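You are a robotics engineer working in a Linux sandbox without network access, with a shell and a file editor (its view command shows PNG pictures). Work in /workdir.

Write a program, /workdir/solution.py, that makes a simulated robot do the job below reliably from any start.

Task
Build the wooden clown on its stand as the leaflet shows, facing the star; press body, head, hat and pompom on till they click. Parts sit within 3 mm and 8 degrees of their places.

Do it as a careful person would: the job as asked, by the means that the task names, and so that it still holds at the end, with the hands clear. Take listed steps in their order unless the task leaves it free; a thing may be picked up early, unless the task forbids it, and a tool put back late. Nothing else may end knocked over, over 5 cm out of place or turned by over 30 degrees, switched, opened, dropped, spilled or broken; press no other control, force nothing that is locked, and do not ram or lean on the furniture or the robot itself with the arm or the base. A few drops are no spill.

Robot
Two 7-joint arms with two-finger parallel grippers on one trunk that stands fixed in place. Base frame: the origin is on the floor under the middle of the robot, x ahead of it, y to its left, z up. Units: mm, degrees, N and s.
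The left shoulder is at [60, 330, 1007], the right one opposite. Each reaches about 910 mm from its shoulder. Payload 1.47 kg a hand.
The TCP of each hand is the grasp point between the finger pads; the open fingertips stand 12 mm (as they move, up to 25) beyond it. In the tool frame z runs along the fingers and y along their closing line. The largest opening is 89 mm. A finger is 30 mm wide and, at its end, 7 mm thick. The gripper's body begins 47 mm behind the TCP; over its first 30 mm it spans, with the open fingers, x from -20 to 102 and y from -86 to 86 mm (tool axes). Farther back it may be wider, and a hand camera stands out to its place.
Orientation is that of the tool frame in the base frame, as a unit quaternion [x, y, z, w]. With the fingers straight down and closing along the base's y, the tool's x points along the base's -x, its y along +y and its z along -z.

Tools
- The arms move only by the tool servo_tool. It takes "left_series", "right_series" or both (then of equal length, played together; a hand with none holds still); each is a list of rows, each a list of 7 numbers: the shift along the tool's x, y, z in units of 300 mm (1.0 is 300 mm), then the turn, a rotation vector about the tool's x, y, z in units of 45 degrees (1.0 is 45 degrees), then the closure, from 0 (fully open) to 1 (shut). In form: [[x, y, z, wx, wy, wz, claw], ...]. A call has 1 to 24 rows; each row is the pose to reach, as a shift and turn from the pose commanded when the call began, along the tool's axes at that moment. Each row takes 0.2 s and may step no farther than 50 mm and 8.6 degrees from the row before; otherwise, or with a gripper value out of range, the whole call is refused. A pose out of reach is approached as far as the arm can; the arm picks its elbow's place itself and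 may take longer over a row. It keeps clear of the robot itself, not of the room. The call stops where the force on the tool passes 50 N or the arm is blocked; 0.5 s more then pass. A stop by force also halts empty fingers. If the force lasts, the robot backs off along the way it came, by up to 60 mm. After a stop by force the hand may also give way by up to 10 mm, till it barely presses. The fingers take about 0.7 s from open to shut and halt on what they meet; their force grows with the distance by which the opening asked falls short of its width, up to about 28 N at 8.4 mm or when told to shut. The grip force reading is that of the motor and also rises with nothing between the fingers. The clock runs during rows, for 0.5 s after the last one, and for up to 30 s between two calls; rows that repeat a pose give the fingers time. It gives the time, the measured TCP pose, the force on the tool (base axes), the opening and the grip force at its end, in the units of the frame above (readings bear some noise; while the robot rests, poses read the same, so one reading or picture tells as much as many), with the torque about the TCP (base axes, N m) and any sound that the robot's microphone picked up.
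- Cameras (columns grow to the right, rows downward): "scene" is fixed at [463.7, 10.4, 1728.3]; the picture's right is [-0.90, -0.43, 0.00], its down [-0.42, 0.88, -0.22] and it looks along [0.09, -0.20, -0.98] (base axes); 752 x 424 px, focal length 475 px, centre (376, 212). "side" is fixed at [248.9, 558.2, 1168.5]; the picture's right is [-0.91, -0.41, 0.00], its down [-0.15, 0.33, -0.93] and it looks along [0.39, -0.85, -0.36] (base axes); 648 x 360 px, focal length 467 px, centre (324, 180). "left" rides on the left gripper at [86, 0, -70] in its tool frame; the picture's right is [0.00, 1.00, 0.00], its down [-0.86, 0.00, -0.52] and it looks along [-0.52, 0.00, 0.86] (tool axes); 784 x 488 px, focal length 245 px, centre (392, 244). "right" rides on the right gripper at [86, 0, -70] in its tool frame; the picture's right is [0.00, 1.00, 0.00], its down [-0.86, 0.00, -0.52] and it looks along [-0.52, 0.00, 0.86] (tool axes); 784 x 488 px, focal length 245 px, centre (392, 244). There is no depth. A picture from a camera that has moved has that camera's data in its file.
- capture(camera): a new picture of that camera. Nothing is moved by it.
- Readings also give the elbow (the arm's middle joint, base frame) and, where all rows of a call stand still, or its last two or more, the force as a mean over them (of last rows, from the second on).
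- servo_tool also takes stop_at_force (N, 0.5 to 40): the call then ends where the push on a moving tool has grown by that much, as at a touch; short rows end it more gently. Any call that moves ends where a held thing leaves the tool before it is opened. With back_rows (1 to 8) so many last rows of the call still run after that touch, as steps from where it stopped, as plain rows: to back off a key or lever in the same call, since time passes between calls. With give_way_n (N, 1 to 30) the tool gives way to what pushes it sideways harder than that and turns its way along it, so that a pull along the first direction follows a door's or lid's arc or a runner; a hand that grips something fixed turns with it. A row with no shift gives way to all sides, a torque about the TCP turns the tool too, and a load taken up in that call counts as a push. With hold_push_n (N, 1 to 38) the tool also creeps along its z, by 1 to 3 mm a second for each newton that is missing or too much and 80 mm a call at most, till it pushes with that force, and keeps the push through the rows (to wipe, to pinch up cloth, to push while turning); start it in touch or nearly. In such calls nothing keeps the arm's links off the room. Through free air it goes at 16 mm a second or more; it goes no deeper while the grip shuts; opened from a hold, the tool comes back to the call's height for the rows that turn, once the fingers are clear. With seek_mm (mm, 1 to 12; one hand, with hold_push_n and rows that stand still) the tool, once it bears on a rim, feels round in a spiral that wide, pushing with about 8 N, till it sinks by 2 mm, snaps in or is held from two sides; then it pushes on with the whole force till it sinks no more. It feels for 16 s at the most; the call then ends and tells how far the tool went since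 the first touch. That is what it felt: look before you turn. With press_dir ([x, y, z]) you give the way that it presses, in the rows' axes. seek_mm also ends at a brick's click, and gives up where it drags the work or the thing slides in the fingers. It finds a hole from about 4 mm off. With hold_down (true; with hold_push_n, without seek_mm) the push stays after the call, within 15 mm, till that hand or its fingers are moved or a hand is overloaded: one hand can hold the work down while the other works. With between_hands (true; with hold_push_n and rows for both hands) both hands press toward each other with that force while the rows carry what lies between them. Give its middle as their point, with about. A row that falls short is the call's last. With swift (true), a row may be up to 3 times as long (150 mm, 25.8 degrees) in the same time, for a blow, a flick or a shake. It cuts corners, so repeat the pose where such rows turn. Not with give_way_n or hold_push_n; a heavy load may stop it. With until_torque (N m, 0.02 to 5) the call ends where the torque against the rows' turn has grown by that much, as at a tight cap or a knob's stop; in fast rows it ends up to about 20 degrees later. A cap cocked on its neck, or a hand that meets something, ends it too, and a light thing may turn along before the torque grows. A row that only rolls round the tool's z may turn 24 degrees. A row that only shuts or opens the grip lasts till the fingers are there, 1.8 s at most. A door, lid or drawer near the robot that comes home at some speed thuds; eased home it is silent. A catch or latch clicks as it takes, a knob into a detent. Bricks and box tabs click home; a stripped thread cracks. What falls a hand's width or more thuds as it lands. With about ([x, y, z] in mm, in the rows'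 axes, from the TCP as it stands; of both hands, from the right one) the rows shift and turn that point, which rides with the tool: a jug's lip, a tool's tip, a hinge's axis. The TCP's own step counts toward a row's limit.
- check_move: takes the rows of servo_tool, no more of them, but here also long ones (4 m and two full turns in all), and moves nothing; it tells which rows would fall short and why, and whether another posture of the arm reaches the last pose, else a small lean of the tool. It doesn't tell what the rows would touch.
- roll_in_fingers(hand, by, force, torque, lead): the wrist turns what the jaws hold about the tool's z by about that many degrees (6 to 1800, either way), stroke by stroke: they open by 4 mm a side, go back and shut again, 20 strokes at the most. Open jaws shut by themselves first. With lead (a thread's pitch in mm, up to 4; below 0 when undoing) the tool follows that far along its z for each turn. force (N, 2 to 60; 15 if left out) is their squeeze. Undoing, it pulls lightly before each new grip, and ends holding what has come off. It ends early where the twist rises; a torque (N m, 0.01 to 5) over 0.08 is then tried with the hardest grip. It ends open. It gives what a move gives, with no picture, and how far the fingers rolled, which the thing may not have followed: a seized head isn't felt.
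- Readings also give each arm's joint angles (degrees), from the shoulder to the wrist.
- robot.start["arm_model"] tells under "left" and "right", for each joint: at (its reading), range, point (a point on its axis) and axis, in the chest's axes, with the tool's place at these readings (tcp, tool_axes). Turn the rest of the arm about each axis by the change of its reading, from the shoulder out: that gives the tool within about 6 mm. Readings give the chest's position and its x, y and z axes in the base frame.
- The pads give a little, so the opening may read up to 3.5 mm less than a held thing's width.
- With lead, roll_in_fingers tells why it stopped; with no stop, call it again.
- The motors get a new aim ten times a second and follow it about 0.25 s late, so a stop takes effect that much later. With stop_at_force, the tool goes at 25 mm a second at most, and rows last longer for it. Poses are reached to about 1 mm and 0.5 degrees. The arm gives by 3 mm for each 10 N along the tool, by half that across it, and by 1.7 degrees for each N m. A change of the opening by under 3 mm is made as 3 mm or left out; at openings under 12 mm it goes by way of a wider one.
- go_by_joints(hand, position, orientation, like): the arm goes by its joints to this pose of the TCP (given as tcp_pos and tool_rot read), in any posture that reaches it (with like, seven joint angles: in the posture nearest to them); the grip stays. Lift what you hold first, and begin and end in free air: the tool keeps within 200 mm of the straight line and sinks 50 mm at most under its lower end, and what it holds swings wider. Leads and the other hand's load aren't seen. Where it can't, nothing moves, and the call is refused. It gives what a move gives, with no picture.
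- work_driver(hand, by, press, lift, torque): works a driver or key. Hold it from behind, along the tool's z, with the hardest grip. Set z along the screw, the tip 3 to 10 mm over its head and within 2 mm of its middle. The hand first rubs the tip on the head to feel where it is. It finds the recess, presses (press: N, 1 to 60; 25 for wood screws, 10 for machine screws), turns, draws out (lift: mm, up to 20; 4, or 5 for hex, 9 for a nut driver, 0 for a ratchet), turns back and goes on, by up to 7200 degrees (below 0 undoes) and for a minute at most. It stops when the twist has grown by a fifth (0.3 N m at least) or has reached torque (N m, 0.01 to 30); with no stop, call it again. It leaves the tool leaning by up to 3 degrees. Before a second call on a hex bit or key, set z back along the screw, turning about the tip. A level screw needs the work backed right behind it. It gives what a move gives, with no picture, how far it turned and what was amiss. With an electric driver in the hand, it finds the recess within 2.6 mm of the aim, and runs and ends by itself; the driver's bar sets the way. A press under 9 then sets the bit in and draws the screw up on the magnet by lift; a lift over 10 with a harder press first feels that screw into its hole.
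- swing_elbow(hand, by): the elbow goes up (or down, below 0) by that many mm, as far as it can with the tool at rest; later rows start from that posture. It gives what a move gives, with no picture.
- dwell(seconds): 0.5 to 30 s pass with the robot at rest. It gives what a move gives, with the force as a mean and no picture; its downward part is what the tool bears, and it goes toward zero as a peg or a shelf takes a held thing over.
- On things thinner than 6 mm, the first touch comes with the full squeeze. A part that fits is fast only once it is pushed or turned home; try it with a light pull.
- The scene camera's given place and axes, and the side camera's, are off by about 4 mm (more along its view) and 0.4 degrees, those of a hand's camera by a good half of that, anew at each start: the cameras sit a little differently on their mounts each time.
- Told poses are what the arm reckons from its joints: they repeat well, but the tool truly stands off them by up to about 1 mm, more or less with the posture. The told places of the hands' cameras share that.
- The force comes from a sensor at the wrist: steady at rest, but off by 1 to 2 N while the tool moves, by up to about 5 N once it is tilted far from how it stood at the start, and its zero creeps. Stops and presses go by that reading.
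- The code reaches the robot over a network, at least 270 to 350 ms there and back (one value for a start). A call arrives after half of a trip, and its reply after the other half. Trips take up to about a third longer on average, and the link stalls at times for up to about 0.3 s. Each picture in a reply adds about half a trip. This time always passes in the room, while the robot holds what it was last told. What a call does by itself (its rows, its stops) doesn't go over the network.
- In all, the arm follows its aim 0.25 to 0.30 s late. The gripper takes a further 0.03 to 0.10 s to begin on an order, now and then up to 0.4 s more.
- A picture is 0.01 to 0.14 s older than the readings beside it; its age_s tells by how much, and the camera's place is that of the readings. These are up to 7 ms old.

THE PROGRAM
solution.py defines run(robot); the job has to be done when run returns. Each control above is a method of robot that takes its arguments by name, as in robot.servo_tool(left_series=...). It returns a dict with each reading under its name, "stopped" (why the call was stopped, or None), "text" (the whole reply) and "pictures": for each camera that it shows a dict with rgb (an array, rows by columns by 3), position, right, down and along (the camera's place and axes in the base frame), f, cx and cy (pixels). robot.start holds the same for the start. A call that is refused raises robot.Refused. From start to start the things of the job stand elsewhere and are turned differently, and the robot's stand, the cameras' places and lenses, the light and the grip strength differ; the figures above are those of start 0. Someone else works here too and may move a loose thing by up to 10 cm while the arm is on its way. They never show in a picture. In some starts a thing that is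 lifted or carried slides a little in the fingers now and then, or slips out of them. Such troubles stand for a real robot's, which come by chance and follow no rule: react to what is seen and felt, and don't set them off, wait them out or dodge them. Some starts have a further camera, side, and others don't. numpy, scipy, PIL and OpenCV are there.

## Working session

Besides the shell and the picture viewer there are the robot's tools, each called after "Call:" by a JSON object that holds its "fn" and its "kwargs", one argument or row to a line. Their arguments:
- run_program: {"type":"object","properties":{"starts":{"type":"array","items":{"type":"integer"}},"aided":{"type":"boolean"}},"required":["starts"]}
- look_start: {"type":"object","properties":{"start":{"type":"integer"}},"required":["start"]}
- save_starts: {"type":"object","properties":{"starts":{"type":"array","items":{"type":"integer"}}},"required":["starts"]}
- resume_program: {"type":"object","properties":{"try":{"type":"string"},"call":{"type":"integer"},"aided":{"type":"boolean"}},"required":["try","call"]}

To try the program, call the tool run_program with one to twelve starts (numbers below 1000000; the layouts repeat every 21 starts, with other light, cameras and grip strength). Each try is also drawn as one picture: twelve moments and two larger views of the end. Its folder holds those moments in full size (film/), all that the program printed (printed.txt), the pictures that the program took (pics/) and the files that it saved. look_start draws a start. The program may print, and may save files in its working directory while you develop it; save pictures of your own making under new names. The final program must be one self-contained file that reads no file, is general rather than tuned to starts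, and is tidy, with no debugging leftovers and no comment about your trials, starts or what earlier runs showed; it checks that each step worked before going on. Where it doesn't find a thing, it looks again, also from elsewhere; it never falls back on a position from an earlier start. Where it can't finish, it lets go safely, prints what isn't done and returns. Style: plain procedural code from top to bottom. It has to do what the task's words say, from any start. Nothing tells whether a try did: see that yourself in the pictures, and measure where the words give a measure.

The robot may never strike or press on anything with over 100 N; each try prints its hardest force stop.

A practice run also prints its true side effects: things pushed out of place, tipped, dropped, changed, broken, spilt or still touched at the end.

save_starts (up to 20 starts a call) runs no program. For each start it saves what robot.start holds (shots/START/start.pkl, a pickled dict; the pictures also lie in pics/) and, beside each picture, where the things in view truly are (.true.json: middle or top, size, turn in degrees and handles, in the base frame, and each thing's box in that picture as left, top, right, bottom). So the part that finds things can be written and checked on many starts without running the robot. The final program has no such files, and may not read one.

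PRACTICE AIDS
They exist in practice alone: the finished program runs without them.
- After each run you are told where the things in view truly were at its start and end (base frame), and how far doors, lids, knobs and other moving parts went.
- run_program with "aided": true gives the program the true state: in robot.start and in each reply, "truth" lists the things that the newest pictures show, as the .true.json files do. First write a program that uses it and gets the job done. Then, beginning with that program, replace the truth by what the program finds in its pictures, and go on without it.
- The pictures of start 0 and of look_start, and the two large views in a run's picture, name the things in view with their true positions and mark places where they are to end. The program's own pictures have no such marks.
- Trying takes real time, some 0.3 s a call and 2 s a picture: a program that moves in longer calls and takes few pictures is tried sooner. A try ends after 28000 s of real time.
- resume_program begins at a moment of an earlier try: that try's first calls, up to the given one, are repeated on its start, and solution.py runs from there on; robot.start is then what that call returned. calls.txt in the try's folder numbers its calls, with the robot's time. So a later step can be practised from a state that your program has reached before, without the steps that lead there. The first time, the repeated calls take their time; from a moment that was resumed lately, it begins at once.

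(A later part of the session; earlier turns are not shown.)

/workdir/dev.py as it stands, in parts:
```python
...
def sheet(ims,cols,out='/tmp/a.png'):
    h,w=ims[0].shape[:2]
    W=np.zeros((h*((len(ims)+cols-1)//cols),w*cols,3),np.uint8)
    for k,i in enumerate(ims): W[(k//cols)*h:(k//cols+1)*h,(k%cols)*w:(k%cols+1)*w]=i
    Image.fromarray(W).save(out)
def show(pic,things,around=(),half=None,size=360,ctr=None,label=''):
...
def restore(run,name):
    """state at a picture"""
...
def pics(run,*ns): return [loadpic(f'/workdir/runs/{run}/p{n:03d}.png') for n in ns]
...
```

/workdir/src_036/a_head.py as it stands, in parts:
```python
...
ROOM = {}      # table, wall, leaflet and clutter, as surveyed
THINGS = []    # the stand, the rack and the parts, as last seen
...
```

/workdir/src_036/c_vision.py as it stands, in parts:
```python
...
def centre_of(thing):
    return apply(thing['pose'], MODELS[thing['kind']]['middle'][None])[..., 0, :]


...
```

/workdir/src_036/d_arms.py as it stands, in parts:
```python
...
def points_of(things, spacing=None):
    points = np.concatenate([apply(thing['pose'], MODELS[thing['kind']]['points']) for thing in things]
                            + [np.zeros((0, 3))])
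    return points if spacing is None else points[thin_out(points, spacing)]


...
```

```bash
cd /workdir && grep -n "def edge_gap" -A25 src/*.py | cut -d- -f3-; grep -n "def room_gap" -A25 src/*.py | cut -d- -f3-; sed -n 292,480p src/g_hands.py
```

```text
src/d_arms.py:118:def edge_gap(points, lean=0.0):
    """How far points are from the side wall and from the foot of the leaflets, or from their leaning face."""
    ahead = np.interp(points[..., 1], *ROOM['leaflet']) - points[..., 0]
    return np.minimum(points[..., 1] - ROOM['wall'], 0.96 * ahead + lean * (points[..., 2] - ROOM['top']))


def room_gap(points):
    """How far points are from the table top, the side wall and the leaflets."""
    return np.minimum(points[..., 2] - ROOM['top'], edge_gap(points, 0.28))


def trunk_gap(points):
    """How far points are from the robot's trunk, which lies between, behind and below the shoulders."""
    mirrored = np.stack([points[..., 0], np.abs(points[..., 1]), points[..., 2]], -1)
    return length(np.maximum(mirrored - ARMS['left']['pivots'][1], 0)) - 75


def hand_points(opening):
    opening = round(opening)
    if ('skin', opening) not in MODELS:
        pieces = hand_pieces(opening)
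        MODELS['skin', opening] = np.concatenate([surface(pieces[:6], 4)[0], surface(pieces[6:], 9)[0]]
                                                 + [piece['corners'] for piece in pieces])
    return MODELS['skin', opening]


src/d_arms.py:124:def room_gap(points):
    """How far points are from the table top, the side wall and the leaflets."""
    return np.minimum(points[..., 2] - ROOM['top'], edge_gap(points, 0.28))


def trunk_gap(points):
    """How far points are from the robot's trunk, which lies between, behind and below the shoulders."""
    mirrored = np.stack([points[..., 0], np.abs(points[..., 1]), points[..., 2]], -1)
    return length(np.maximum(mirrored - ARMS['left']['pivots'][1], 0)) - 75


def hand_points(opening):
    opening = round(opening)
    if ('skin', opening) not in MODELS:
        pieces = hand_pieces(opening)
        MODELS['skin', opening] = np.concatenate([surface(pieces[:6], 4)[0], surface(pieces[6:], 9)[0]]
                                                 + [piece['corners'] for piece in pieces])
    return MODELS['skin', opening]


def hand_gap(poses, opening, points, most=60.0, webbed=False):
    """How far a hand at each of these poses stays from some points, up to most.

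    A webbed hand also fills the space through which its fingers shut.
    """
    gaps, pieces = np.full(len(poses), float(most)), hand_pieces(opening)
def joined(name, things, middle):
    """Some things as one, the way the leaflet has them, with the stand's frame as its own."""
    pieces, probes = [], []
    for thing in things:
        model, seat = MODELS[thing['kind']], thing.get('seat', frame())
        pieces += [solid(piece['colours'], apply(seat, piece['corners']), piece['weight'], piece['rough'])
                   for piece in model['pieces']]
        probes.append((apply(seat, model['probes']), model['normals'] @ seat[:3, :3].T, model['colours'],
                       model['weights'] * np.sqrt(len(model['points']))))
    points, normals, colours, weights = map(np.concatenate, zip(*probes))
    bare = distance_to(pieces, points + 1.5 * normals) > 0
    MODELS[name] = dict(MODELS['stand'], pieces=pieces, middle=middle, probes=points[bare], normals=normals[bare],
                        colours=colours[bare], weights=weights[bare] / weights[bare].sum())
    return dict(kind=name, pose=the('stand')['pose'])


def measure_lean(pictures):
    """Fits the head with all that it carries, as it leans on the neck; tells how far the pompom stands off for that."""
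    base, top = joined('base', map(the, ('stand', 'body')), 0 * UP), joined('top', map(the, TOP), 128 * UP)
    around = [thing for thing in known_things() if thing['kind'] not in ('stand', 'body', *TOP)]
    fit(pictures, [base, top], [STAND_LEEWAY, TOP_LEEWAY], around, (10, 6, 4, 3, 2, 2), pictures[0]['hand'])
    log('  lean', apply(invert(base['pose']) @ top['pose'], 204 * UP[None])[0], 'supports %.2f/%d %.2f/%d' % (base['support'], base['shown'], top['support'], top['shown']), 'TRUE', true_seat(the('pompom')))  # DEV
    if min(base['support'], top['support']) < 0.4:
        return 0.0
    former, the('stand')['pose'] = the('stand')['pose'], base['pose']
    move_stand(former)
    for kind in TOP:
        the(kind)['pose'] = top['pose'] @ the(kind)['seat']
    return length(apply(invert(base['pose']) @ top['pose'], 204 * UP[None])[0, :2])


def hanging_pose(kind, place, pictures):
    """Of the poses in which a part may hang on its peg, the one that best agrees with the pictures."""
    count, entry = 500, STEPS[kind]['entry']
    steps = np.c_[RNG.uniform(0, entry, count), RNG.normal(0, 3, (count, 2)), RNG.uniform(-180, 180, count)]
    steps[::2, 0] = 0
    for scale in (1, 0.4, 0):
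        poses = place @ frame(np.clip(steps[:, :1], 0, entry + 2) * UP, turn('XYZ', *steps[:, 1:].T))
        order = np.argsort(-likeness(pictures, kind, poses))
        steps = steps[order[np.arange(count) % 10]] + RNG.normal(0, scale, (count, 4)) * (3, 3, 3, 8)
    return poses[order[0]]


def tip_is_bare(place, pictures):
    """Whether the pictures from above show the tip of the hat at the place where the pompom should cover it."""
    points, shares = apply(place, np.mgrid[-1:2:2, -1:2:2, 1:6:2].reshape(3, -1).T), []
    for picture in pictures:
        index, seen = index_at(picture, points)
        seen &= picture['pose'][2, 3] > place[2, 3]
        shares += list(MODELS['colours'][index[seen]][:, MAIN_COLOURS['hat']].sum(1))
    return sum(shares) > 0.35 * len(shares)


def judge_seat(part, pictures):
    """Notes as a placed part's fault what the pictures show to be wrong with it; more lenient after each correction."""
    kind, hand, around = part['kind'], pictures[0]['hand'], known_things(part)
    lean = measure_lean(pictures) if kind == 'pompom' and all('seat' in the(each) for each in TOP) else 0
    part['pose'] = place_of(kind, part['seat'])
    place = measure_seat(part, part['seat'], pictures, hand)
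    if part['support'] < 0.75:
        rival = dict(kind=kind, pose=hanging_pose(kind, place, pictures))
        refine(pictures, rival, around, (4, 3, 2, 2), hand, (np.eye(3), (1, 1, 2), (4, 4, 8)))
        log('  hanging support %.2f against %.2f' % (rival['support'], part['support']), truth_error(rival))  # DEV
        if rival['support'] > max(part['support'] + 0.1, 0.5):
            part.update(pose=rival['pose'], support=rival['support'])
    if kind == 'head' and spin_to_marks(pictures, part, around):
        refine(pictures, part, around, (4, 3, 2, 2), hand, PLACED_LEEWAY)
    side, height, tilt, spin = misfit(kind, part['pose'], place)
    leniency = min(part.get('corrections', 0), 3)
    if (tip_is_bare(place, pictures) if kind == 'pompom' else is_missing(part)) or side > 4 or tilt > 25:
        part['fault'] = 'is off its peg'
    elif abs(spin) > 3.5 + (0.5 if kind == 'arm' else 1.0) * leniency:
        part['fault'] = 'sits askew'
    elif kind == 'head' and part['marked'] < 0.25 and not leniency:
        part['fault'] = 'is not checked'
    elif kind in CLICKING and not part['clicked']:
        part['fault'] = 'has not clicked'
    elif height > (2.8 if kind in ('arm', 'balloon') else 2.1) + 0.3 * leniency:
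        part['fault'] = 'sits askew'
    elif lean > 1.7 + 0.3 * leniency:
        part['fault'] = 'leans'
    else:
        part['fault'] = None
    log('SEAT', kind, 'side %.1f height %.1f tilt %.1f spin %.1f' % (side, height, tilt, spin), part['fault'], 'TRUE', true_seat(part))  # DEV
    return place


# ---------------------------------------------------------------- handling

def go_to(hand, pose, posture):
    joints, reached = inverse(hand, pose, posture, 14)
    if not reached[0]:
        raise Setback('the %s arm does not reach' % hand)
    travel(hand, joints[0])


def feel_to(hand, goal, force=6.0, stride=5.0):
    """Moves the tool straight to a pose, or till it touches, and leaves no push; tells how far it stays short."""
    arm = ARMS[hand]
    free = arm['force']
    for _ in range(4):
        before = arm['pose'][:3, 3]
        stopped = glide(hand, [goal], stride, stop_at_force=force)['stopped']
        short = (goal - arm['pose'])[:3, 3]
        if not stopped or length(arm['pose'][:3, 3] - before) < 1.5:
            break
    if not stopped and length(short) > 1.2 and (free - arm['force']) @ unit(short) > 1.5:
        glide(hand, [shifted(arm['pose'], -0.8 * short)])
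    return length(short)


def press(hand):
    """Pushes straight down, harder and harder, until a click is heard or the hand slides; then eases off."""
    arm, clicks = ARMS[hand], LINK['clicks']
    start, free, asked = arm['pose'][:3, 3], arm['force'], np.zeros(3)
    for _ in range(24):
        step = -2.2 * UP + 0.3 * (arm['force'] - free) * [1, 1, 0]
        if glide(hand, [shifted(arm['pose'], step)], rest=1)['stopped']:
            return
        asked += step
        if LINK['clicks'] > clicks or start[2] - arm['pose'][2, 3] > 5.5 or (arm['force'] - free)[2] > 43:
            break
    log('pressed', 'F', arm['force'] - free, 'moved', arm['pose'][:3, 3] - start, 'asked', asked, 'CLICK' * (LINK['clicks'] > clicks))  # DEV
    glide(hand, [shifted(arm['pose'], 0.92 * (arm['pose'][:3, 3] - start - asked))], 6)


def roomy_opening(tool, width, obstacles):
    """The widest useful opening that leaves the fingers as much room as a narrow one."""
    openings = [min(width + extra, FULL_OPENING) for extra in (PLAY, 14, 22)]
    gaps = [min(hand_gap(np.array([tool, backed(tool, 20)]), opening, obstacles, 5).min(),
                room_gap(apply(tool, hand_points(opening))).min() + 3) for opening in openings]
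    return [opening for opening, gap in zip(openings, gaps) if gap >= min(gaps[0], 4)][-1]


def reach_for(part, move):
    """Brings the open hand before a part and looks; gives the tool's pose for the grip."""
    hand, former = move['hand'], move['place']
    tool, part['pose'] = former @ move['grip'], former
    park(OTHER[hand])
    go_to_open(hand, tool, move['posture'], roomy_opening(tool, move['width'], obstacles_besides(part)))
    check_presence(part, snapshot(hand))
    change = part['pose'] @ invert(former)
    pads = backed(tool, 5 - fingertip(move['width']))[:3, 3]
    swing = turn('Z', 0 if part['kind'] in ROUND else to_vector(change[:3, :3])[2])
    return frame(apply(change, pads[None])[0] * [1, 1, 0] + pads * UP, swing) @ shifted(tool, -pads)


def go_to_open(hand, tool, posture, opening):
    """Brings a hand with some opening to where it comes in from; it travels with the narrower opening."""
    if opening < ARMS[hand]['opening']:
        get_clear(hand)
        set_opening(hand, opening)
    go_to(hand, backed(tool, BACK_OFF), posture)
    if opening > ARMS[hand]['opening'] + 1:
        set_opening(hand, opening)


def come_in(hand, tool):
    """Comes in along the fingers, and eases them off the table if that holds them up; tells whether they got there."""
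    arm = ARMS[hand]
    glide(hand, [backed(tool, BACK_OFF - 12)])
    short = feel_to(hand, tool)
    if 0.8 < short < 4:
        glide(hand, [shifted(arm['pose'], UP) if (arm['pose'] - tool)[2, 3] > 1.2 else tool])
    return short < 4


def take_hold(hand, part, tool, width):
    arm = ARMS[hand]
    start = arm['pose']
    if come_in(hand, tool):
        set_opening(hand, 0)
        log('gripped', part['kind'], 'opening', arm['opening'], 'of', width)  # DEV
        if max(EMPTY, width - 14) < arm['opening'] < width + 5:
            across = arm['pose'][:3, 1]
            part['pose'] = shifted(part['pose'], across * (across @ (arm['pose'] - tool)[:3, 3]))
            grip = invert(arm['pose']) @ part['pose']
            arm.update(load=part, grip=grip, settled=grip, width=width, since=part.get('setbacks', 0))
            return
        set_opening(hand, max(width, arm['opening']) + PLAY)
    glide(hand, [start])
    part.update(misses=part.get('misses', 0) + 1, looked=False, fallen=True)
    raise Setback('the %s hand got no hold of the %s' % (hand, part['kind']))


def let_go(hand):
    """Opens the fingers a little and backs off along them."""
    arm = ARMS[hand]
    arm['load'] = None
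```

```bash
cd /workdir && ./lg 038_start162 1 826 965 | cut -c1-220; grep -n "\] room" runs/038_start162/log.txt | cut -c1-300; grep "picture" runs/038_start162/log.txt | awk -F'[][|]' '$2>=826 && $2<=965'
```

```text
[826|108] fitted arm 0.74/305 <err [ 0.3 -1.8 1. ] tilt 5/10 yaw -0> stand 0.88/141 <err [ 0.5 -0.1 0.2] tilt 0/0 yaw 0> body 0.92/306 <err [ 0.5 -0. 0.7] tilt 0/0 yaw -0> 
[826|109] hanging support 0.76 against 0.74 <err [ 0.8 -1.6 1.4] tilt 10/10 yaw -0>
[826|109] SEAT arm side 1.4 height 2.2 tilt 5.4 spin 1.3 None TRUE [-37.3 0.5 102. ] size [52.0, 16.0, 25.0] tilt 10 yaw -178
[832|109] route left by [0, np.int32(7), np.int32(1)] of 60 tries 3 room 20
[838|110] route left by [0, np.int32(7), np.int32(1)] of 61 tries 3 room 20
[844|110] route left by [0, np.int32(2), np.int32(1)] of 60 tries 1 room 20
[851|113] inspected arm score 1.53 <err [-2.2 0.4 0.9] tilt 89/90 yaw 2>
[851|115] shove 143.0 75.0 left on top cost -5.9
[851|117] shove 173.0 75.0 left on top cost -3.7
[851|118] == arm shove left tilt 52 width None
[862|118] route left by [0, np.int32(151), np.int32(1)] of 200 tries 0 room 20
[867|118] still there? arm support 0.80 of 95 moved [ 1. 0.7 -0.1] [-0.1 0.2 0.1] <err [-1.2 1.1 0.8] tilt 88/90 yaw 2>
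[885|119] route left by [0, np.int32(46), np.int32(11), np.int32(1)] of 59 tries 5 room 20
[892|119] route left by [0, np.int32(21), np.int32(1)] of 57 tries 2 room 20
[898|120] route left by [0, np.int32(9), np.int32(1)] of 60 tries 6 room 20
[905|120] still there? stand support 0.60 of 49 moved [-0.9 0.8 -0. ] [ 0. -0. 0.1] <err [-0.4 0.8 0.2] tilt 0/0 yaw 1>
[905|127] found again arm [841. 13.9 748. ] score 1.66 <err [-0.3 1.1 -0.7] tilt 163/162 yaw 1>
[916|128] route left by [0, np.int32(34), np.int32(1)] of 60 tries 8 room 20
[923|128] route left by [0, np.int32(5), np.int32(1)] of 59 tries 6 room 20
[929|131] inspected arm score 1.52 <err [-0.4 1.1 -0.5] tilt 162/162 yaw 0>
[929|134] plan arm right total 15.0 first 6.8 grips 4890 121
[929|134] == arm pick right tilt 43 width 16.0
[929|134] route left by [0, np.int32(130), np.int32(53), np.int32(1)] of 214 tries 1 room 20
[951|134] still there? arm support 0.85 of 111 moved [ 1.3 -0.5 -0.1] [ 0.5 -0.8 0.1] <err [ 0.8 0.5 -0.5] tilt 162/162 yaw 0>
[958|134] gripped arm opening 15.6 of 16.0
[961|134] hold arm 1 support 0.76 of 134 score 1.30 shift [0.6 0.1 0.5] turn [-1.8 0.5 0.8] <err [ 1. 0.8 -0.9] tilt 163/167 yaw 1> marked 0.46
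[961|134] == arm pass left tilt 30 width 13.6
[961|136] meeting [694.3 13.2 960.3] cost 15.2 18
[961|137] meeting [671.2 38.8 967.2] cost 14.1 211
[961|138] meeting [682.9 21.5 950.7] cost 13.2 162
126:[100|33] room 490.0 -486.0 854.0 clutter 4182 found 17 rack 1.87 stand 1.52 balloon 1.92 body 1.56 head 1.65 ruff 1.72 hair 1.92 hat 1.31 shoe 1.75 shoe 1.72 arm 1.62 arm 1.55 bead 1.35 bead 1.12 frill 1.37 frill 1.36 pompom 1.66
[826|108] picture p120 right arm mount
[826|108] picture p121 left arm mount
[838|109] picture p122 left arm mount
[844|110] picture p123 left arm mount
[851|110] picture p124 left arm mount
[867|118] picture p125 left arm shove
[892|119] picture p126 left arm shove
[898|119] picture p127 left arm shove
[905|120] picture p128 left arm shove
[916|127] picture p129 left arm shove
[923|128] picture p130 left arm shove
[929|129] picture p131 left arm shove
[951|134] picture p132 right arm pick
[961|134] picture p133 right arm pick
```

```bash
cd /workdir && cat src/f_plan.py
```

```text
# ---------------------------------------------------------------- planning grips

TIP_SPOTS = ((0, 5.2), (0, 3.8), (11.2, 3.5), (-11.2, 3.5))    # on the pad: off its middle, and back from its tip
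DEEP_SPOTS = ((0, 12), (0, 6), (8, 7), (-8, 7))
PINCHES = dict(     # where the pads meet a part, its width there, their closing line, an axis it may turn about, a cost
    shoe=[((0, 0, 6.5), 20.8, 0, None, 0), ((0, -9.4, 5.2), 23.0, 0, None, 0), ((0, -18.8, 5.2), 23.0, 0, None, 0.5),
          ((0, -10, 5.2), 40.9, 1, None, 2.5)],
    frill=[((0, 0, 6.5), 25.8, 0, None, 0)],
    bead=[((0, 0, 12), 25.6, 0, None, 0)],
    body=[((0, 0, 18), 58.4, 0, None, 0), ((0, 0, 18), 37.6, 1, None, 0)],
    arm=[((3, 0, 8), 15.0, 1, 0, 1.5), ((18, 0, 8), 14.2, 1, 0, 0), ((28, 0, 8), 13.6, 1, 0, 0),
         ((19.1, 0, 8), 53.8, 0, None, 1.5)],
    ruff=[((0, 0, 6.5), 53.0, 0, None, 0)],
    head=[((0, 0, 20), 46.4, 0, 2, 0)],
    hair=[((0, 0, 6.5), 44.0, 0, None, 0)],
    hat=[((0, 0, 6.5), 29.0, 0, None, 0)],
    pompom=[((0, 0, 6.5), 17.0, 0, None, 0)],
    balloon=[((0, 0, 101), 26.7, 0, None, 0), ((0, 0, 64), 4.9, 0, None, 0), ((0, 0, 45), 4.9, 0, None, 0)])
PLAY = 8.0             # by so much the fingers open wider than a part, at least
BACK_OFF = 45.0        # from so far back along the fingers a hand comes in
HOVER = 14.0           # so high over its peg a part is lined up
LIFT = 35.0            # so high a part is raised before it is carried off
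REGRIP_COST = 7.0


def grips_for(part):
    """Ways to hold a part: the tool's poses in the part's frame, the widths held, and a cost for slight holds."""
    kind, up = part['kind'], part['pose'][2, :3]
    spots = np.array(DEEP_SPOTS if kind in ('bead', 'body', 'head', 'balloon') else TIP_SPOTS, float)
    pitches = np.arange(0, 360, 15.0)
    found = []
    for middle, width, closing, axis, toll in PINCHES[kind]:
        lines = np.eye(3)[[closing]]
        if axis is not None:
            level = unit(np.cross(np.eye(3)[axis], up + 1e-3))
            lines = from_vector(np.arange(0, 180, 15.0)[:, None] * np.eye(3)[axis]) @ level
        down = np.eye(3)[2 if axis is None else axis] * -1
        axes = np.stack([np.cross(lines, down), lines, np.tile(down, (len(lines), 1))], -1)
        axes = (axes[:, None, None] @ turn('YZ', pitches[:, None], np.array([0, 180]))).reshape(-1, 3, 3)
        held = frame(np.c_[-spots[:, 0], 0 * spots[:, 0], spots[:, 1] - fingertip(width)])
        tools = (frame(middle, axes[:, None]) @ held).reshape(-1, 4, 4)
        slight = np.tile(4 / np.minimum(15 - np.abs(spots[:, 0]), spots[:, 1]), len(axes))
        if kind == 'arm':
            pin = apply(invert(tools), MODELS[kind]['marks'])
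            slight += 2 * ((np.abs(pin[..., 0]) < 17) & (pin[..., 2] < fingertip(width) + 2)).mean(1)
        fits = hand_gap(tools, width + 4, MODELS[kind]['points'][::2], 2) > 0.8
        found.append((tools[fits], np.full(fits.sum(), width), slight[fits] + toll))
    return [np.concatenate(column) for column in zip(*found)]


def odd_grips(part, count=1000):
    """Like grips_for, for a part that is hard to get at: any way from above in which the pads squeeze it squarely."""
    model = MODELS[part['kind']]
    points = model['points'][thin_out(model['points'], 2 + model['radius'] / 20)]
    tilts, lying = RNG.uniform(0, 75, count), apply(part['pose'], points)
    rolls = RNG.choice([0, 180], count) + RNG.uniform(-90, 90, count) * np.minimum(1, 12 / (tilts + 1))
    axes = aim(RNG.uniform(-90, 90, count), tilts, rolls)
    tips = lying[RNG.integers(len(points), size=(2, count))].mean(0)
    tips += (axes @ RNG.uniform((-14, 0, 0), (14, 0, 12), (count, 3))[..., None])[..., 0]
    tips[:, 2] = np.maximum(tips[:, 2], lying[:, 2].min() + 2 + np.abs(axes[:, 2, :2]) @ (15.5, 22))
    tips, axes = apply(invert(part['pose']), tips), part['pose'][:3, :3].T @ axes
    local = apply(invert(frame(tips, axes)), points)
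    margins = np.minimum(15 - np.abs(local[..., 0]), -local[..., 2])
    across = np.where((margins > 0) & (local[..., 2] > -38), local[..., 1], np.nan)
    across[:, 0] = np.where(np.isnan(across).all(1), 0, across[:, 0])
    sides = np.nanmin(across, 1), np.nanmax(across, 1)
    touching = [np.abs(across - side[:, None]) < 0.7 for side in sides]
    first, second = ((local * touch[..., None]).sum(1) / touch.sum(1)[:, None] for touch in touching)
    margins = np.minimum(*[np.where(touch, margins, 0).max(1) for touch in touching])
    widths = np.ceil((sides[1] - sides[0]) / 2) * 2
    skews = angle_between(second - first, (0, 1, 0))
    good = (margins > 3) & (skews < 22) & (widths > 3) & (widths < 70)
    tips, axes, widths = (tips + axes[:, :, 1] * (sides[0] + sides[1])[:, None] / 2)[good], axes[good], widths[good]
    tools = backed(frame(tips, axes), fingertip(widths)[:, None])
    fits = np.zeros(len(tools), bool)
    for width in np.unique(widths):
        fits[widths == width] = hand_gap(tools[widths == width], width + 4, points, 2) > 0.8
    slight = 2 + (4 / np.maximum(margins, 1) + skews / 10)[good] + length(tips - model['middle']) / 15
    return tools[fits], widths[fits], slight[fits]


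def flip(kind):
    """Turns a two-sided ring over, in its own frame."""
    return frame(2 * MODELS[kind]['middle'][2] * UP, turn('X', 180))


def alike_poses(kind, pose):
    """All the poses in which a part fills the same place."""
    if kind not in ROUND:
        return pose[None]
    up = pose[2, :3]
    spins = frame(rotation=turn('Z', np.arange(0, 360, 15.0) + (heading(up) + 90 if abs(up[2]) < 0.9 else 0)))
    return pose @ (np.r_[spins, spins @ flip(kind)] if kind in TWO_SIDED and up[2] < 0.7 else spins)


def rate(hand, tools, widths, obstacles, rise, alone=False):
    """What it costs a hand to hold something at each tool pose, to back off and to rise; and its postures."""
    costs, postures = np.full(len(tools), np.inf), np.zeros((len(tools), 7))
    wrists = backed(tools, 250)[:, :3, 3]
    near = np.flatnonzero((length(wrists - ARMS[hand]['pivots'][1]) < 740) & (room_gap(wrists) > 55))
    smear = np.concatenate([obstacles - drop * UP for drop in np.linspace(0, rise, int(rise / 5) + 2)])
    smear = np.concatenate([obstacles, smear[thin_out(smear, 3)]])
    smear = smear[smear[:, 2] > ROOM['top']]
    for width in np.unique(widths[near]):
        live = near[widths[near] == width]
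        for opening in (width, width + PLAY):
            corners = np.concatenate([piece['corners'] for piece in hand_pieces(opening)])
            live = live[room_gap(apply(tools[live], corners[:16])).min(1) > 1]
            live = live[room_gap(apply(tools[live], corners[16:])).min(1) > 3]
        if not len(live):
            continue
        joints, reached = inverse(hand, tools[live])
        live, joints = live[reached], joints[reached]
        gaps = np.full(len(live), 12.0)
        for opening in (width + PLAY, width):
            gaps = np.minimum(gaps, hand_gap(tools[live], opening, smear, 12))
            live, joints, gaps = live[gaps > 1], joints[gaps > 1], gaps[gaps > 1]
        if not len(live):
            continue
        fine = hand_gap(backed(tools[live], BACK_OFF / 2), width + PLAY, obstacles, 12) > 1
        effort, room = 0, 60
        for poses in (tools[live], backed(tools[live], BACK_OFF), shifted(tools[live], rise * UP)):
            moved, reached = glided(hand, poses, joints)
            fine &= reached & (np.abs(moved - joints).max(1) < 40)
            effort = np.maximum(effort, strain(moved))
            room = np.minimum(room, arm_gaps(hand, moved, obstacles, None if alone else ARMS[OTHER[hand]]['parked']))
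        sight = angle_between(tools[live, :3, :3] @ (-1, 0, 1), -UP)
        cost = (4 * effort + 3 * np.maximum(0, 1 - gaps / 8) ** 2 + 3 * np.maximum(0, 1 - room / 40) ** 2
                + 0.5 * (sight / 45) ** 2)
        costs[live], postures[live] = np.where(fine & (room > 8), cost, np.inf), joints
    return costs, postures


def rate_places(hand, places, grips, widths, obstacles, rise, load=None):
    """For rows of alike part poses and some grips: the least costs, with their part poses and postures.

    It costs more if the points of a load can't be brought in along the fingers.
    """
    tools = places[:, None] @ grips[None, :, None]
    shape, tools = tools.shape[:3], tools.reshape(-1, 4, 4)
    costs, postures = rate(hand, tools, np.broadcast_to(widths[:, None], shape).ravel(), obstacles, rise)
    live = np.isfinite(costs)
    if load is not None and live.any():
        swept = load - tools[live, None, None, :3, 2] * np.arange(10, 61, 10)[:, None, None]
        costs[live] += 6 * (KDTree(obstacles).query(swept, distance_upper_bound=6)[0].min((1, 2)) < 6)
    costs = costs.reshape(shape)
    row, grip, best = np.arange(len(places))[:, None], np.arange(len(grips)), costs.argmin(2)
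    return costs.min(2), places[row, best], postures.reshape(shape + (7,))[row, grip, best]


def seats_of(kind):
    return [frame(seat[:3], turn('Z', seat[3])) for seat in STEPS[kind]['seats']]


def holder_of(part):
    return next((hand for hand in HANDS if ARMS[hand]['load'] is part), None)


def obstacles_besides(part):
    return np.concatenate([points_of([thing for thing in standing_things() if thing is not part]), ROOM['clutter']])


def rate_seats(hand, part, seats, grips, widths):
    """Like rate_places, for the best of some seats.  A ring is let go just over its seat, or higher up at a cost."""
    kind, obstacles, entry = part['kind'], obstacles_besides(part), STEPS[part['kind']]['entry']
    costs, places, postures = np.full(len(grips), np.inf), np.zeros((len(grips), 4, 4)), np.zeros((len(grips), 7))
    stick = seats[0][:3, 3] + np.arange(entry + HOVER, 125, 6)[:, None] * UP if kind == 'balloon' else None
    lowest, highest = 3 * (kind in TWO_SIDED), 22 if kind == 'shoe' else (entry - 7) * (kind in LOOSE)
    for drop in [drop for drop in (lowest, lowest + 6, 13, 22, 33) if drop <= highest]:
        toll = np.sqrt((drop - lowest) / 4) * (1 if kind in ROUND else 2.5)
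        open_ = np.flatnonzero(costs > toll + 1)
        rows = np.concatenate([alike_poses(kind, shifted(seat, drop * UP)) for seat in seats])[None]
        rated = rate_places(hand, rows, grips[open_], widths[open_], obstacles, entry - drop + HOVER, stick)
        cost, place, posture = (column[0] for column in rated)
        better = cost + toll < costs[open_]
        chosen = open_[better]
        costs[chosen], places[chosen], postures[chosen] = cost[better] + toll, place[better], posture[better]
    return costs, places, postures


def free_spots(part, count):
    """Roomy spots on the table, within easy reach."""
    spots = np.mgrid[ROOM['front'] + 65:730:12, ROOM['wall'] + 110:170:12].reshape(2, -1).T
    taken = obstacles_besides(part)
    room = length(spots[:, None] - taken[thin_out(taken * [1, 1, 0], 6), :2]).min(1) - MODELS[part['kind']]['radius']
    worth = np.where(room > 8, np.minimum(room, 50) - length(spots - (600, -90)) / 12, -np.inf)
    found = []
    while len(found) < count and np.isfinite(worth.max()):
        found.append(np.r_[spots[worth.argmax()], 0])
        worth[length(spots - found[-1][:2]) < 90] = -np.inf
    return found


def resting_places(part):
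    """Rows of alike poses in which a part may be set down, what each costs, and the row in which it comes to rest.

    The hat may also be let go leaning on its brim, from where it drops upright.
    """
    kind = part['kind']
    rests, others = [np.eye(3)] * (kind not in ('arm', 'balloon')), MODELS[kind]['rests']
    while len(others) and len(rests) < 4:
        close = angle_between(others[:, None, 2], others[:, 2]) < 25
        common = close.sum(1).argmax()
        if all(angle_between(others[common, 2], rest[2]) > 40 for rest in rests) and not (
                kind in ROUND and any(abs(others[common, 2, 2] - rest[2, 2]) < 0.3 for rest in rests)):
            rests.append(others[common])
        others = others[~close[common]]
    rows, costs, ends, leans = [], [], [], (25, 35) * (kind == 'hat')
    for spot in free_spots(part, 3):
        upright = len(rows)
        for rest, lean in [(rest, 0) for rest in rests] + [(turn('X', lean), lean) for lean in leans]:
            flat = abs(rest[2, 2]) > 0.95
            for yaw in [0] if flat and kind in ROUND else range(0, 360, 30):
                ends.append(upright if lean else len(rows))
                rows.append(alike_poses(kind, set_on_table(kind, turn('Z', yaw) @ rest, spot, 5 * (lean > 0))))
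                costs.append(0.0 if flat else 2.0 + lean / 5)
    widest = max(map(len, rows), default=1)
    rows = np.array([np.resize(row, (widest, 4, 4)) for row in rows]).reshape(-1, widest, 4, 4)
    return rows, np.array(costs), np.array(ends, int)


def rate_meetings(grips, widths):
    """For each pair of grips what it costs that both hands hold the part at once."""
    gaps = np.full((len(grips), len(grips)), -1.0)
    apart = angle_between(grips[:, None, :3, 2], grips[:, :3, 2])
    for width in np.unique(widths):
        for i in np.flatnonzero(widths == width):
            others = np.flatnonzero(apart[i] > 80)
            points = hand_points(width + PLAY)
            points = apply(grips[i], points[(points[:, 2] > -12) | (np.arange(len(points)) % 4 == 0)])
            for other in np.unique(widths[others]):
                same = others[widths[others] == other]
                gaps[i, same] = hand_gap(grips[same], other + PLAY, points, 10)
    gaps = np.minimum(gaps, gaps.T)
    return np.where(gaps > 2.5, 4 * np.maximum(0, 1 - gaps / 9) ** 2 + ((apart - 150) / 60) ** 2, np.inf)


def first_holds(part, obstacles):
    """Grips, their widths, their costs as later grips, and for each hand their rating as the first grip."""
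    grips, widths, slight = grips_for(part)
    hand = holder_of(part)
    if hand:
        grips, widths = np.r_[[invert(ARMS[hand]['grip'])], grips], np.r_[ARMS[hand]['width'], widths]
        costs = np.r_[0, np.full(len(slight), np.inf)]
        return grips, widths, np.r_[np.inf, slight], {hand: [costs], OTHER[hand]: [costs + np.inf]}
    plain, rounds = len(grips), 12 + 4 * min(part.get('setbacks', 0), 4)
    picks = rate_picks(part, alike_poses(part['kind'], part['pose']), grips, widths, slight, obstacles)
    if min(picks[hand][0].min() for hand in HANDS) > 6:
        odd = [np.concatenate(column) for column in zip(*[odd_grips(part) for _ in range(rounds)])]
        more = rate_picks(part, part['pose'][None], *odd, obstacles)
        grips, widths, slight = map(np.concatenate, zip((grips, widths, slight), odd))
        picks = {hand: list(map(np.concatenate, zip(picks[hand], more[hand]))) for hand in HANDS}
    slight[plain:] = np.inf
    return grips, widths, slight, picks


def pick_cost(part, obstacles=None):
    picks = first_holds(part, obstacles_besides(part) if obstacles is None else obstacles)[3]
    return min(rating[0].min() for rating in picks.values())


def rate_picks(part, poses, grips, widths, slight, obstacles):
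    """For each hand, how well some grips lift a part from where it lies.  After misses, chance has a say."""
    picks = {}
    for hand in HANDS:
        rated = rate_places(hand, poses[None], grips, widths, obstacles, LIFT)
        costs, places, postures = (column[0] for column in rated)
        picks[hand] = [costs + slight + part.get('misses', 0) * RNG.random(len(grips)), places, postures]
    return picks


def plan_moves(part, seats, shun_hold=False):
    """The cheapest way that takes a part to a seat, by way of other grips if need be, up to where it is let go.

    A move names an action ('pick', 'pass', 'set down' or 'mount'), the hand, the grip with its
    width and, except for passing, the part's pose and the arm's posture.  If there is no way, the
    part is at most picked up.  A hold that is shunned is changed before the part is mounted.
    """
    grips, widths, slight, picks = first_holds(part, obstacles_besides(part))
    index = np.flatnonzero(np.isfinite(np.minimum(*[picks[hand][0] for hand in HANDS])))
    if not len(index):
        return []
    for regrip in (False, True):
        if regrip:
            spare = RNG.permutation(np.flatnonzero(np.isfinite(slight)))[:900]
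            ranks = [picks[hand][0] for hand in HANDS] + [np.full(len(grips), np.inf) for hand in HANDS]
            for hand, rank in zip(HANDS, ranks[2:]):
                rank[spare] = rate_seats(hand, part, seats, grips[spare], widths[spare])[0] + slight[spare]
            best = [np.argsort(rank + 1.5 * RNG.random(len(rank)))[:min(50, np.isfinite(rank).sum())] for rank in ranks]
            index = np.unique(np.concatenate(best + [spare[:50]]))
        mounts = {hand: rate_seats(hand, part, seats, grips[index], widths[index]) for hand in HANDS}
        if shun_hold:
            mounts[holder_of(part)][0][0] = np.inf
        ways = {hand: mounts[hand][0][None] for hand in HANDS}
        if regrip:
            places, tolls, ends = resting_places(part)
            rests = {hand: rate_places(hand, places, grips[index], widths[index], obstacles_besides(part), LIFT)
                     for hand in HANDS}
            meetings = rate_meetings(grips[index], widths[index])
            for _ in range(3):
                onward = {hand: ways[hand].min(0) + slight[index] + REGRIP_COST for hand in HANDS}
                from_rest = tolls + np.minimum(*[(rests[hand][0] + onward[hand]).min(1) for hand in HANDS])[ends]
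                ways = {hand: np.r_[mounts[hand][0][None], meetings.T + onward[OTHER[hand]][:, None],
                                    rests[hand][0] + from_rest[:, None]] for hand in HANDS}
        totals = np.array([picks[hand][0][index] + ways[hand].min(0) for hand in HANDS])
        if totals.min() < REGRIP_COST + 3 * (not holder_of(part)):
            break
    if not np.isfinite(totals.min()):
        hand = min(HANDS, key=lambda hand: picks[hand][0].min())
        return [] if holder_of(part) else [move_of('pick', hand, grips, widths, picks[hand], picks[hand][0].argmin())]
    side, i = np.unravel_index(totals.argmin(), totals.shape)
    hand = HANDS[side]
    log('plan', part['kind'], hand, 'total %.1f' % totals.min(), 'first %.1f' % picks[hand][0][index[i]], 'grips', len(grips), len(index))  # DEV
    moves = [] if holder_of(part) else [move_of('pick', hand, grips, widths, picks[hand], index[i])]
    while 0 < ways[hand][:, i].argmin() <= len(index):
        hand, i = OTHER[hand], ways[hand][:, i].argmin() - 1
        moves.append(dict(action='pass', hand=hand, grip=grips[index[i]], width=widths[index[i]]))
    row = ways[hand][:, i].argmin() - 1 - len(index)
    action, rated = ('mount', mounts[hand]) if row < 0 else ('set down', [column[row] for column in rests[hand]])
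    return moves + [move_of(action, hand, grips[index], widths[index], rated, i)]


def move_of(action, hand, grips, widths, rated, i):
    return dict(action=action, hand=hand, grip=grips[i], width=widths[i], place=rated[1][i], posture=rated[2][i])


def plan_aside(part):
    """Moves that take a part out of the way in good time, if the growing clown would hem it in."""
    kind, kinds = part['kind'], list(STEPS)
    earlier = kinds[:kinds.index(kind)]
    clown = [dict(kind=each, pose=the('stand')['pose'] @ seat) for each in earlier + ['arm'] * (kind == 'arm')
             for seat in seats_of(each)]
    coming = points_of(clown + [thing for thing in known_things(part) if thing['kind'] not in earlier])
    coming = np.concatenate([coming, ROOM['clutter']])
    limit = pick_cost(part, coming) - REGRIP_COST
    if limit < 0:
        return []
    obstacles, choices = obstacles_besides(part), []
    grips, widths, _, picks = first_holds(part, obstacles)
    spots = [spot for spot in free_spots(part, 5) if length(spot[:2] - the('stand')['pose'][:2, 3]) > 120]
    axes = turn('Z', np.arange(0, 360, 20.0)) @ part['pose'][:3, :3]
    for hand in HANDS:
        index = np.argsort(picks[hand][0])[:min(40, (picks[hand][0] < limit).sum())]
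        for spot in spots if len(index) else []:
            places = set_on_table(kind, axes, spot)[None]
            rated = [column[0] for column in rate_places(hand, places, grips[index], widths[index], obstacles, LIFT)]
            totals = picks[hand][0][index] + rated[0]
            i = totals.argmin()
            choices.append((totals[i], [move_of('pick', hand, grips, widths, picks[hand], index[i]),
                                        move_of('set down', hand, grips[index], widths[index], rated, i)]))
    cost, moves = min(choices, key=lambda choice: choice[0], default=(np.inf, []))
    log('aside', kind, 'limit %.1f cost %.1f' % (limit, cost))  # DEV
    if np.isfinite(cost):
        return moves
    return [move for move in plan_shove(part, coming) if move['frees'] or np.isinf(limit)] if limit > 3 else []


def poking_axes(count, spread):
    """Tool axes that lean at random within some spread of azimuths, and the corners of the shut pads turned by them."""
    rolls = RNG.choice(4, count) * 90 + RNG.normal(0, 5, count)
    axes = aim(RNG.uniform(-spread, spread, count), RNG.uniform(0, 65, count), rolls)
    return axes, np.concatenate([piece['corners'] for piece in hand_pieces(0)[:2]]) @ np.swapaxes(axes, 1, 2)


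def shoving_tools(own, way, count=1500):
    """Poses of the shut fingers for moving a part (its points) some way: behind it, or on it if it is low.

    Also gives how far each is behind the part, and a cost for narrow or glancing pushes.
    """
    middle, bottom, across = own.mean(0), own[:, 2].min(), np.cross(UP, way)
    crest = own[(own[:, 2] - 0.1 * length((own - middle)[:, :2]) ** 2).argmax()]
    axes, corners = poking_axes(count, 110)
    on_top = RNG.random(count) < 0.5 * (crest[2] - bottom < 18)
    behind, aside = RNG.uniform((5, -12), (25, 12), (count, 2)).T * ~on_top
    rear = middle + np.c_[-behind - ((middle - own) @ way).max(), aside] @ [way, across]
    rear[:, 2] = bottom
    lowest = corners[..., 2:] < corners[..., 2:].min(1, keepdims=True) + 1.5
    tools = frame(np.where(on_top[:, None], crest, rear) + 3 * UP - (corners * lowest).sum(1) / lowest.sum(1), axes)
    costs = np.where(on_top, 3, 5 * (1 - np.abs(axes[:, :, 0] @ across)) + np.abs(aside) / 6)
    return tools, behind, np.where(on_top | (axes[:, :, 2] @ way > -0.5), costs + RNG.random(count), np.inf)


def best_stroke(own, obstacles, tools, slight, paths, on_top):
    """Of some strokes at a part (its points), each from a pose by a row of shifts, the one that a hand makes best."""
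    shut, moves = np.zeros(len(tools)), []
    for hand in HANDS:
        costs, postures = rate(hand, tools, shut, np.r_[obstacles, own], 0)
        costs += slight
        for shifts in np.swapaxes(paths, 0, 1):
            live = np.isfinite(costs)
            costs[live] += rate(hand, shifted(tools, shifts)[live], shut[live], obstacles, 0)[0] / paths.shape[1]
        i = costs.argmin()
        moves.append(dict(action='shove', cost=costs[i], hand=hand, tool=tools[i], posture=postures[i], path=paths[i],
                          on_top=on_top[i]))
    return min(moves, key=lambda move: move['cost'])


def plan_shove(part, coming):
    """The best shove, as a list of one move or none, that frees a hemmed-in part of some coming obstacles."""
    model, start, own = MODELS[part['kind']], part['pose'], points_of([part])
    obstacles, strokes, choices = obstacles_besides(part), np.arange(0, 76, 5.0), []
    near = obstacles[length(obstacles - centre_of(part)) < model['radius'] + 90]
    for way in turn('Z', np.arange(0, 360, 30.0) + heading(the('stand')['pose'][:3, 0]))[:, :, 0]:
        passed = shifted(start, strokes[:, None] * way)
        gaps = distance_to(model['core'], apply(invert(passed), near)).min(1, initial=20)
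        ends = own[::10] + strokes[:, None, None] * way
        free = (gaps > min(gaps[0], 2) - 2) & (edge_gap(ends).min(1) > min(25, edge_gap(own).min() - 1))
        stroke = strokes[np.minimum.accumulate(free & (ends[..., 0].min(1) > ROOM['front'] + 45))].max(initial=0)
        if stroke < 25:
            continue
        tools, behind, slight = shoving_tools(own, way)
        paths = np.outer(stroke + np.maximum(0, behind - 8), (0.25, 0.5, 0.75, 1))[..., None] * way
        move = best_stroke(own, obstacles, tools, slight, paths, behind == 0)
        if np.isfinite(move['cost']):
            pushed = dict(part, pose=shifted(start, stroke * way))
            cost, apart = pick_cost(pushed, coming), length(centre_of(pushed) - centre_of(the('stand')))
            move.update(cost=move['cost'] + 2 * min(15, cost) - apart / 8, frees=np.isfinite(cost))
            choices.append(move)
            log('shove', heading(way).round(), stroke, move['hand'], 'on top' * int(move['on_top']), 'cost %.1f' % move['cost'])  # DEV
    return sorted(choices, key=lambda move: move['cost'])[:1]


def plan_swivel(shoe, place, count=4000):
    """A stroke that pushes the toe of a placed shoe round its peg towards its place, clear of the other shoe."""
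    side, toe, own = np.sign(shoe['seat'][0, 3]), MODELS['shoe']['pieces'][1], points_of([shoe])
    spin = side * ((side * misfit('shoe', shoe['pose'], place)[3] + 90) % 360 - 90)
    if 'goal' in DEV: spin = spin - side * DEV['goal']; place = place @ frame(rotation=turn('Z', side * DEV.pop('goal')))  # DEV
    obstacles = np.r_[obstacles_besides(shoe), own[length((own - place[:3, 3])[:, :2]) < 11]]
    for swing in np.clip(spin, (-60, -30), (60, 30)):
        poses = place @ frame(rotation=turn('Z', spin - np.linspace(0, swing, 5)))
        toes, rim = apply(poses, toe['middle'][None])[:, 0], apply(poses[0], toe['corners'])
        slants, dips = RNG.uniform((abs(swing) / 2 - 60, 0), (60 - abs(swing) / 2, 25), (count, 2)).T
        normals = turn('ZY', heading(toes[-1] - toes[0]) + slants, dips)[:, :, 0]
        axes, corners = poking_axes(count, 180)
        tips = corners[np.arange(count), (corners * normals[:, None]).sum(2).argmax(1)]
        leads = unit(normals * [1, 1, 0])
        tools = frame(rim[(normals @ rim.T).argmin(1)] - tips - 7 * leads, axes)
        paths = 8.5 * leads[:, None] + toes - toes[0]        # a little past the touch, for the play on the peg
        move = best_stroke(own, obstacles, tools, (slants / 30) ** 2 + dips / 20, paths, np.zeros(count, bool))
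        log('plan swivel', 'spin %.0f' % spin, swing, move['hand'], 'cost %.1f' % move['cost'], move['tool'][:3, 2], move['tool'][:3, 1], move['path'][0], move['path'][-1])  # DEV
        if np.isfinite(move['cost']):
            return dict(move, place=poses[-1], whole=swing == spin)
    raise Setback('no hand gets at the shoe in its place')


def plan_touch(part, grips, widths, slight, goal):
    """The best of some grips for taking a placed part where it is, and moving it a little to a goal."""
    lying, obstacles = alike_poses(part['kind'], part['pose'])[None], obstacles_besides(part)
    change, choices = goal @ invert(part['pose']), []
    for hand in HANDS:
        rated = [column[0] for column in rate_places(hand, lying, grips, widths, obstacles, 0)]
        costs = rated[0] + slight + part.get('misses', 0) * RNG.random(len(grips))
        live = np.flatnonzero(np.isfinite(costs))
        costs[live] += rate(hand, change @ rated[1][live] @ grips[live], widths[live], obstacles, 0)[0]
        choices.append((costs.min(), move_of('pick', hand, grips, widths, rated, costs.argmin())))
    cost, move = min(choices, key=lambda choice: choice[0])
    log('plan touch', part['kind'], move['hand'], 'cost %.1f' % cost, 'tilt %.0f' % angle_between((move['place'] @ move['grip'])[:3, 2], -UP))  # DEV
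    if not np.isfinite(cost):
        raise Setback('no hand gets at the %s in its place' % part['kind'])
    return move


def pressing_grips(kind):
    """Grips of the peg on top of a part in which the lowest edges of the fingertips bear on the part."""
    height, width = CLICKING[kind]
    azimuths, tilts, rolls = np.array(np.meshgrid(np.arange(0, 1 if kind in ROUND else 360, 15.0),
                                                  np.arange(10, 51, 10.0), (0.0, 180.0))).reshape(3, -1)
    corners = np.c_[np.where(rolls == 0, -14, 14), 0 * rolls, 0 * rolls + fingertip(width)]
    grips = frame((height + 1.2) * UP, aim(azimuths, tilts, rolls)) @ frame(-corners)
    return grips, np.full(len(grips), width), tilts / 15
```

```bash
cd /workdir && cat > e.py <<'EOF'
from dev import *
run='038_start162'
s=restore(run,'p122')
ys=np.arange(-60,80,10.); print(np.c_[ys,np.interp(ys,*ROOM['leaflet'])].T)
arm=[t for t in THINGS if t['kind']=='arm' and 'seat' not in t][0]
ims=[show(p,[arm],half=60,size=400,label=p['name'][-8:]) for p in pics(run,122,123,124,125,126,129)]
sheet(ims,3)
print(centre_of(arm), points_of([arm])[:,0].max())
EOF
./py e.py
```

```text
[[-60. -50. -40. -30. -20. -10.   0.  10.  20.  30.  40.  50.  60.  70.]
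 [856. 854. 854. 854. 854. 854. 854. 854. 854. 854. 854. 854. 854. 854.]]
[842.96  10.08 747.67] 854.1535464192291
```

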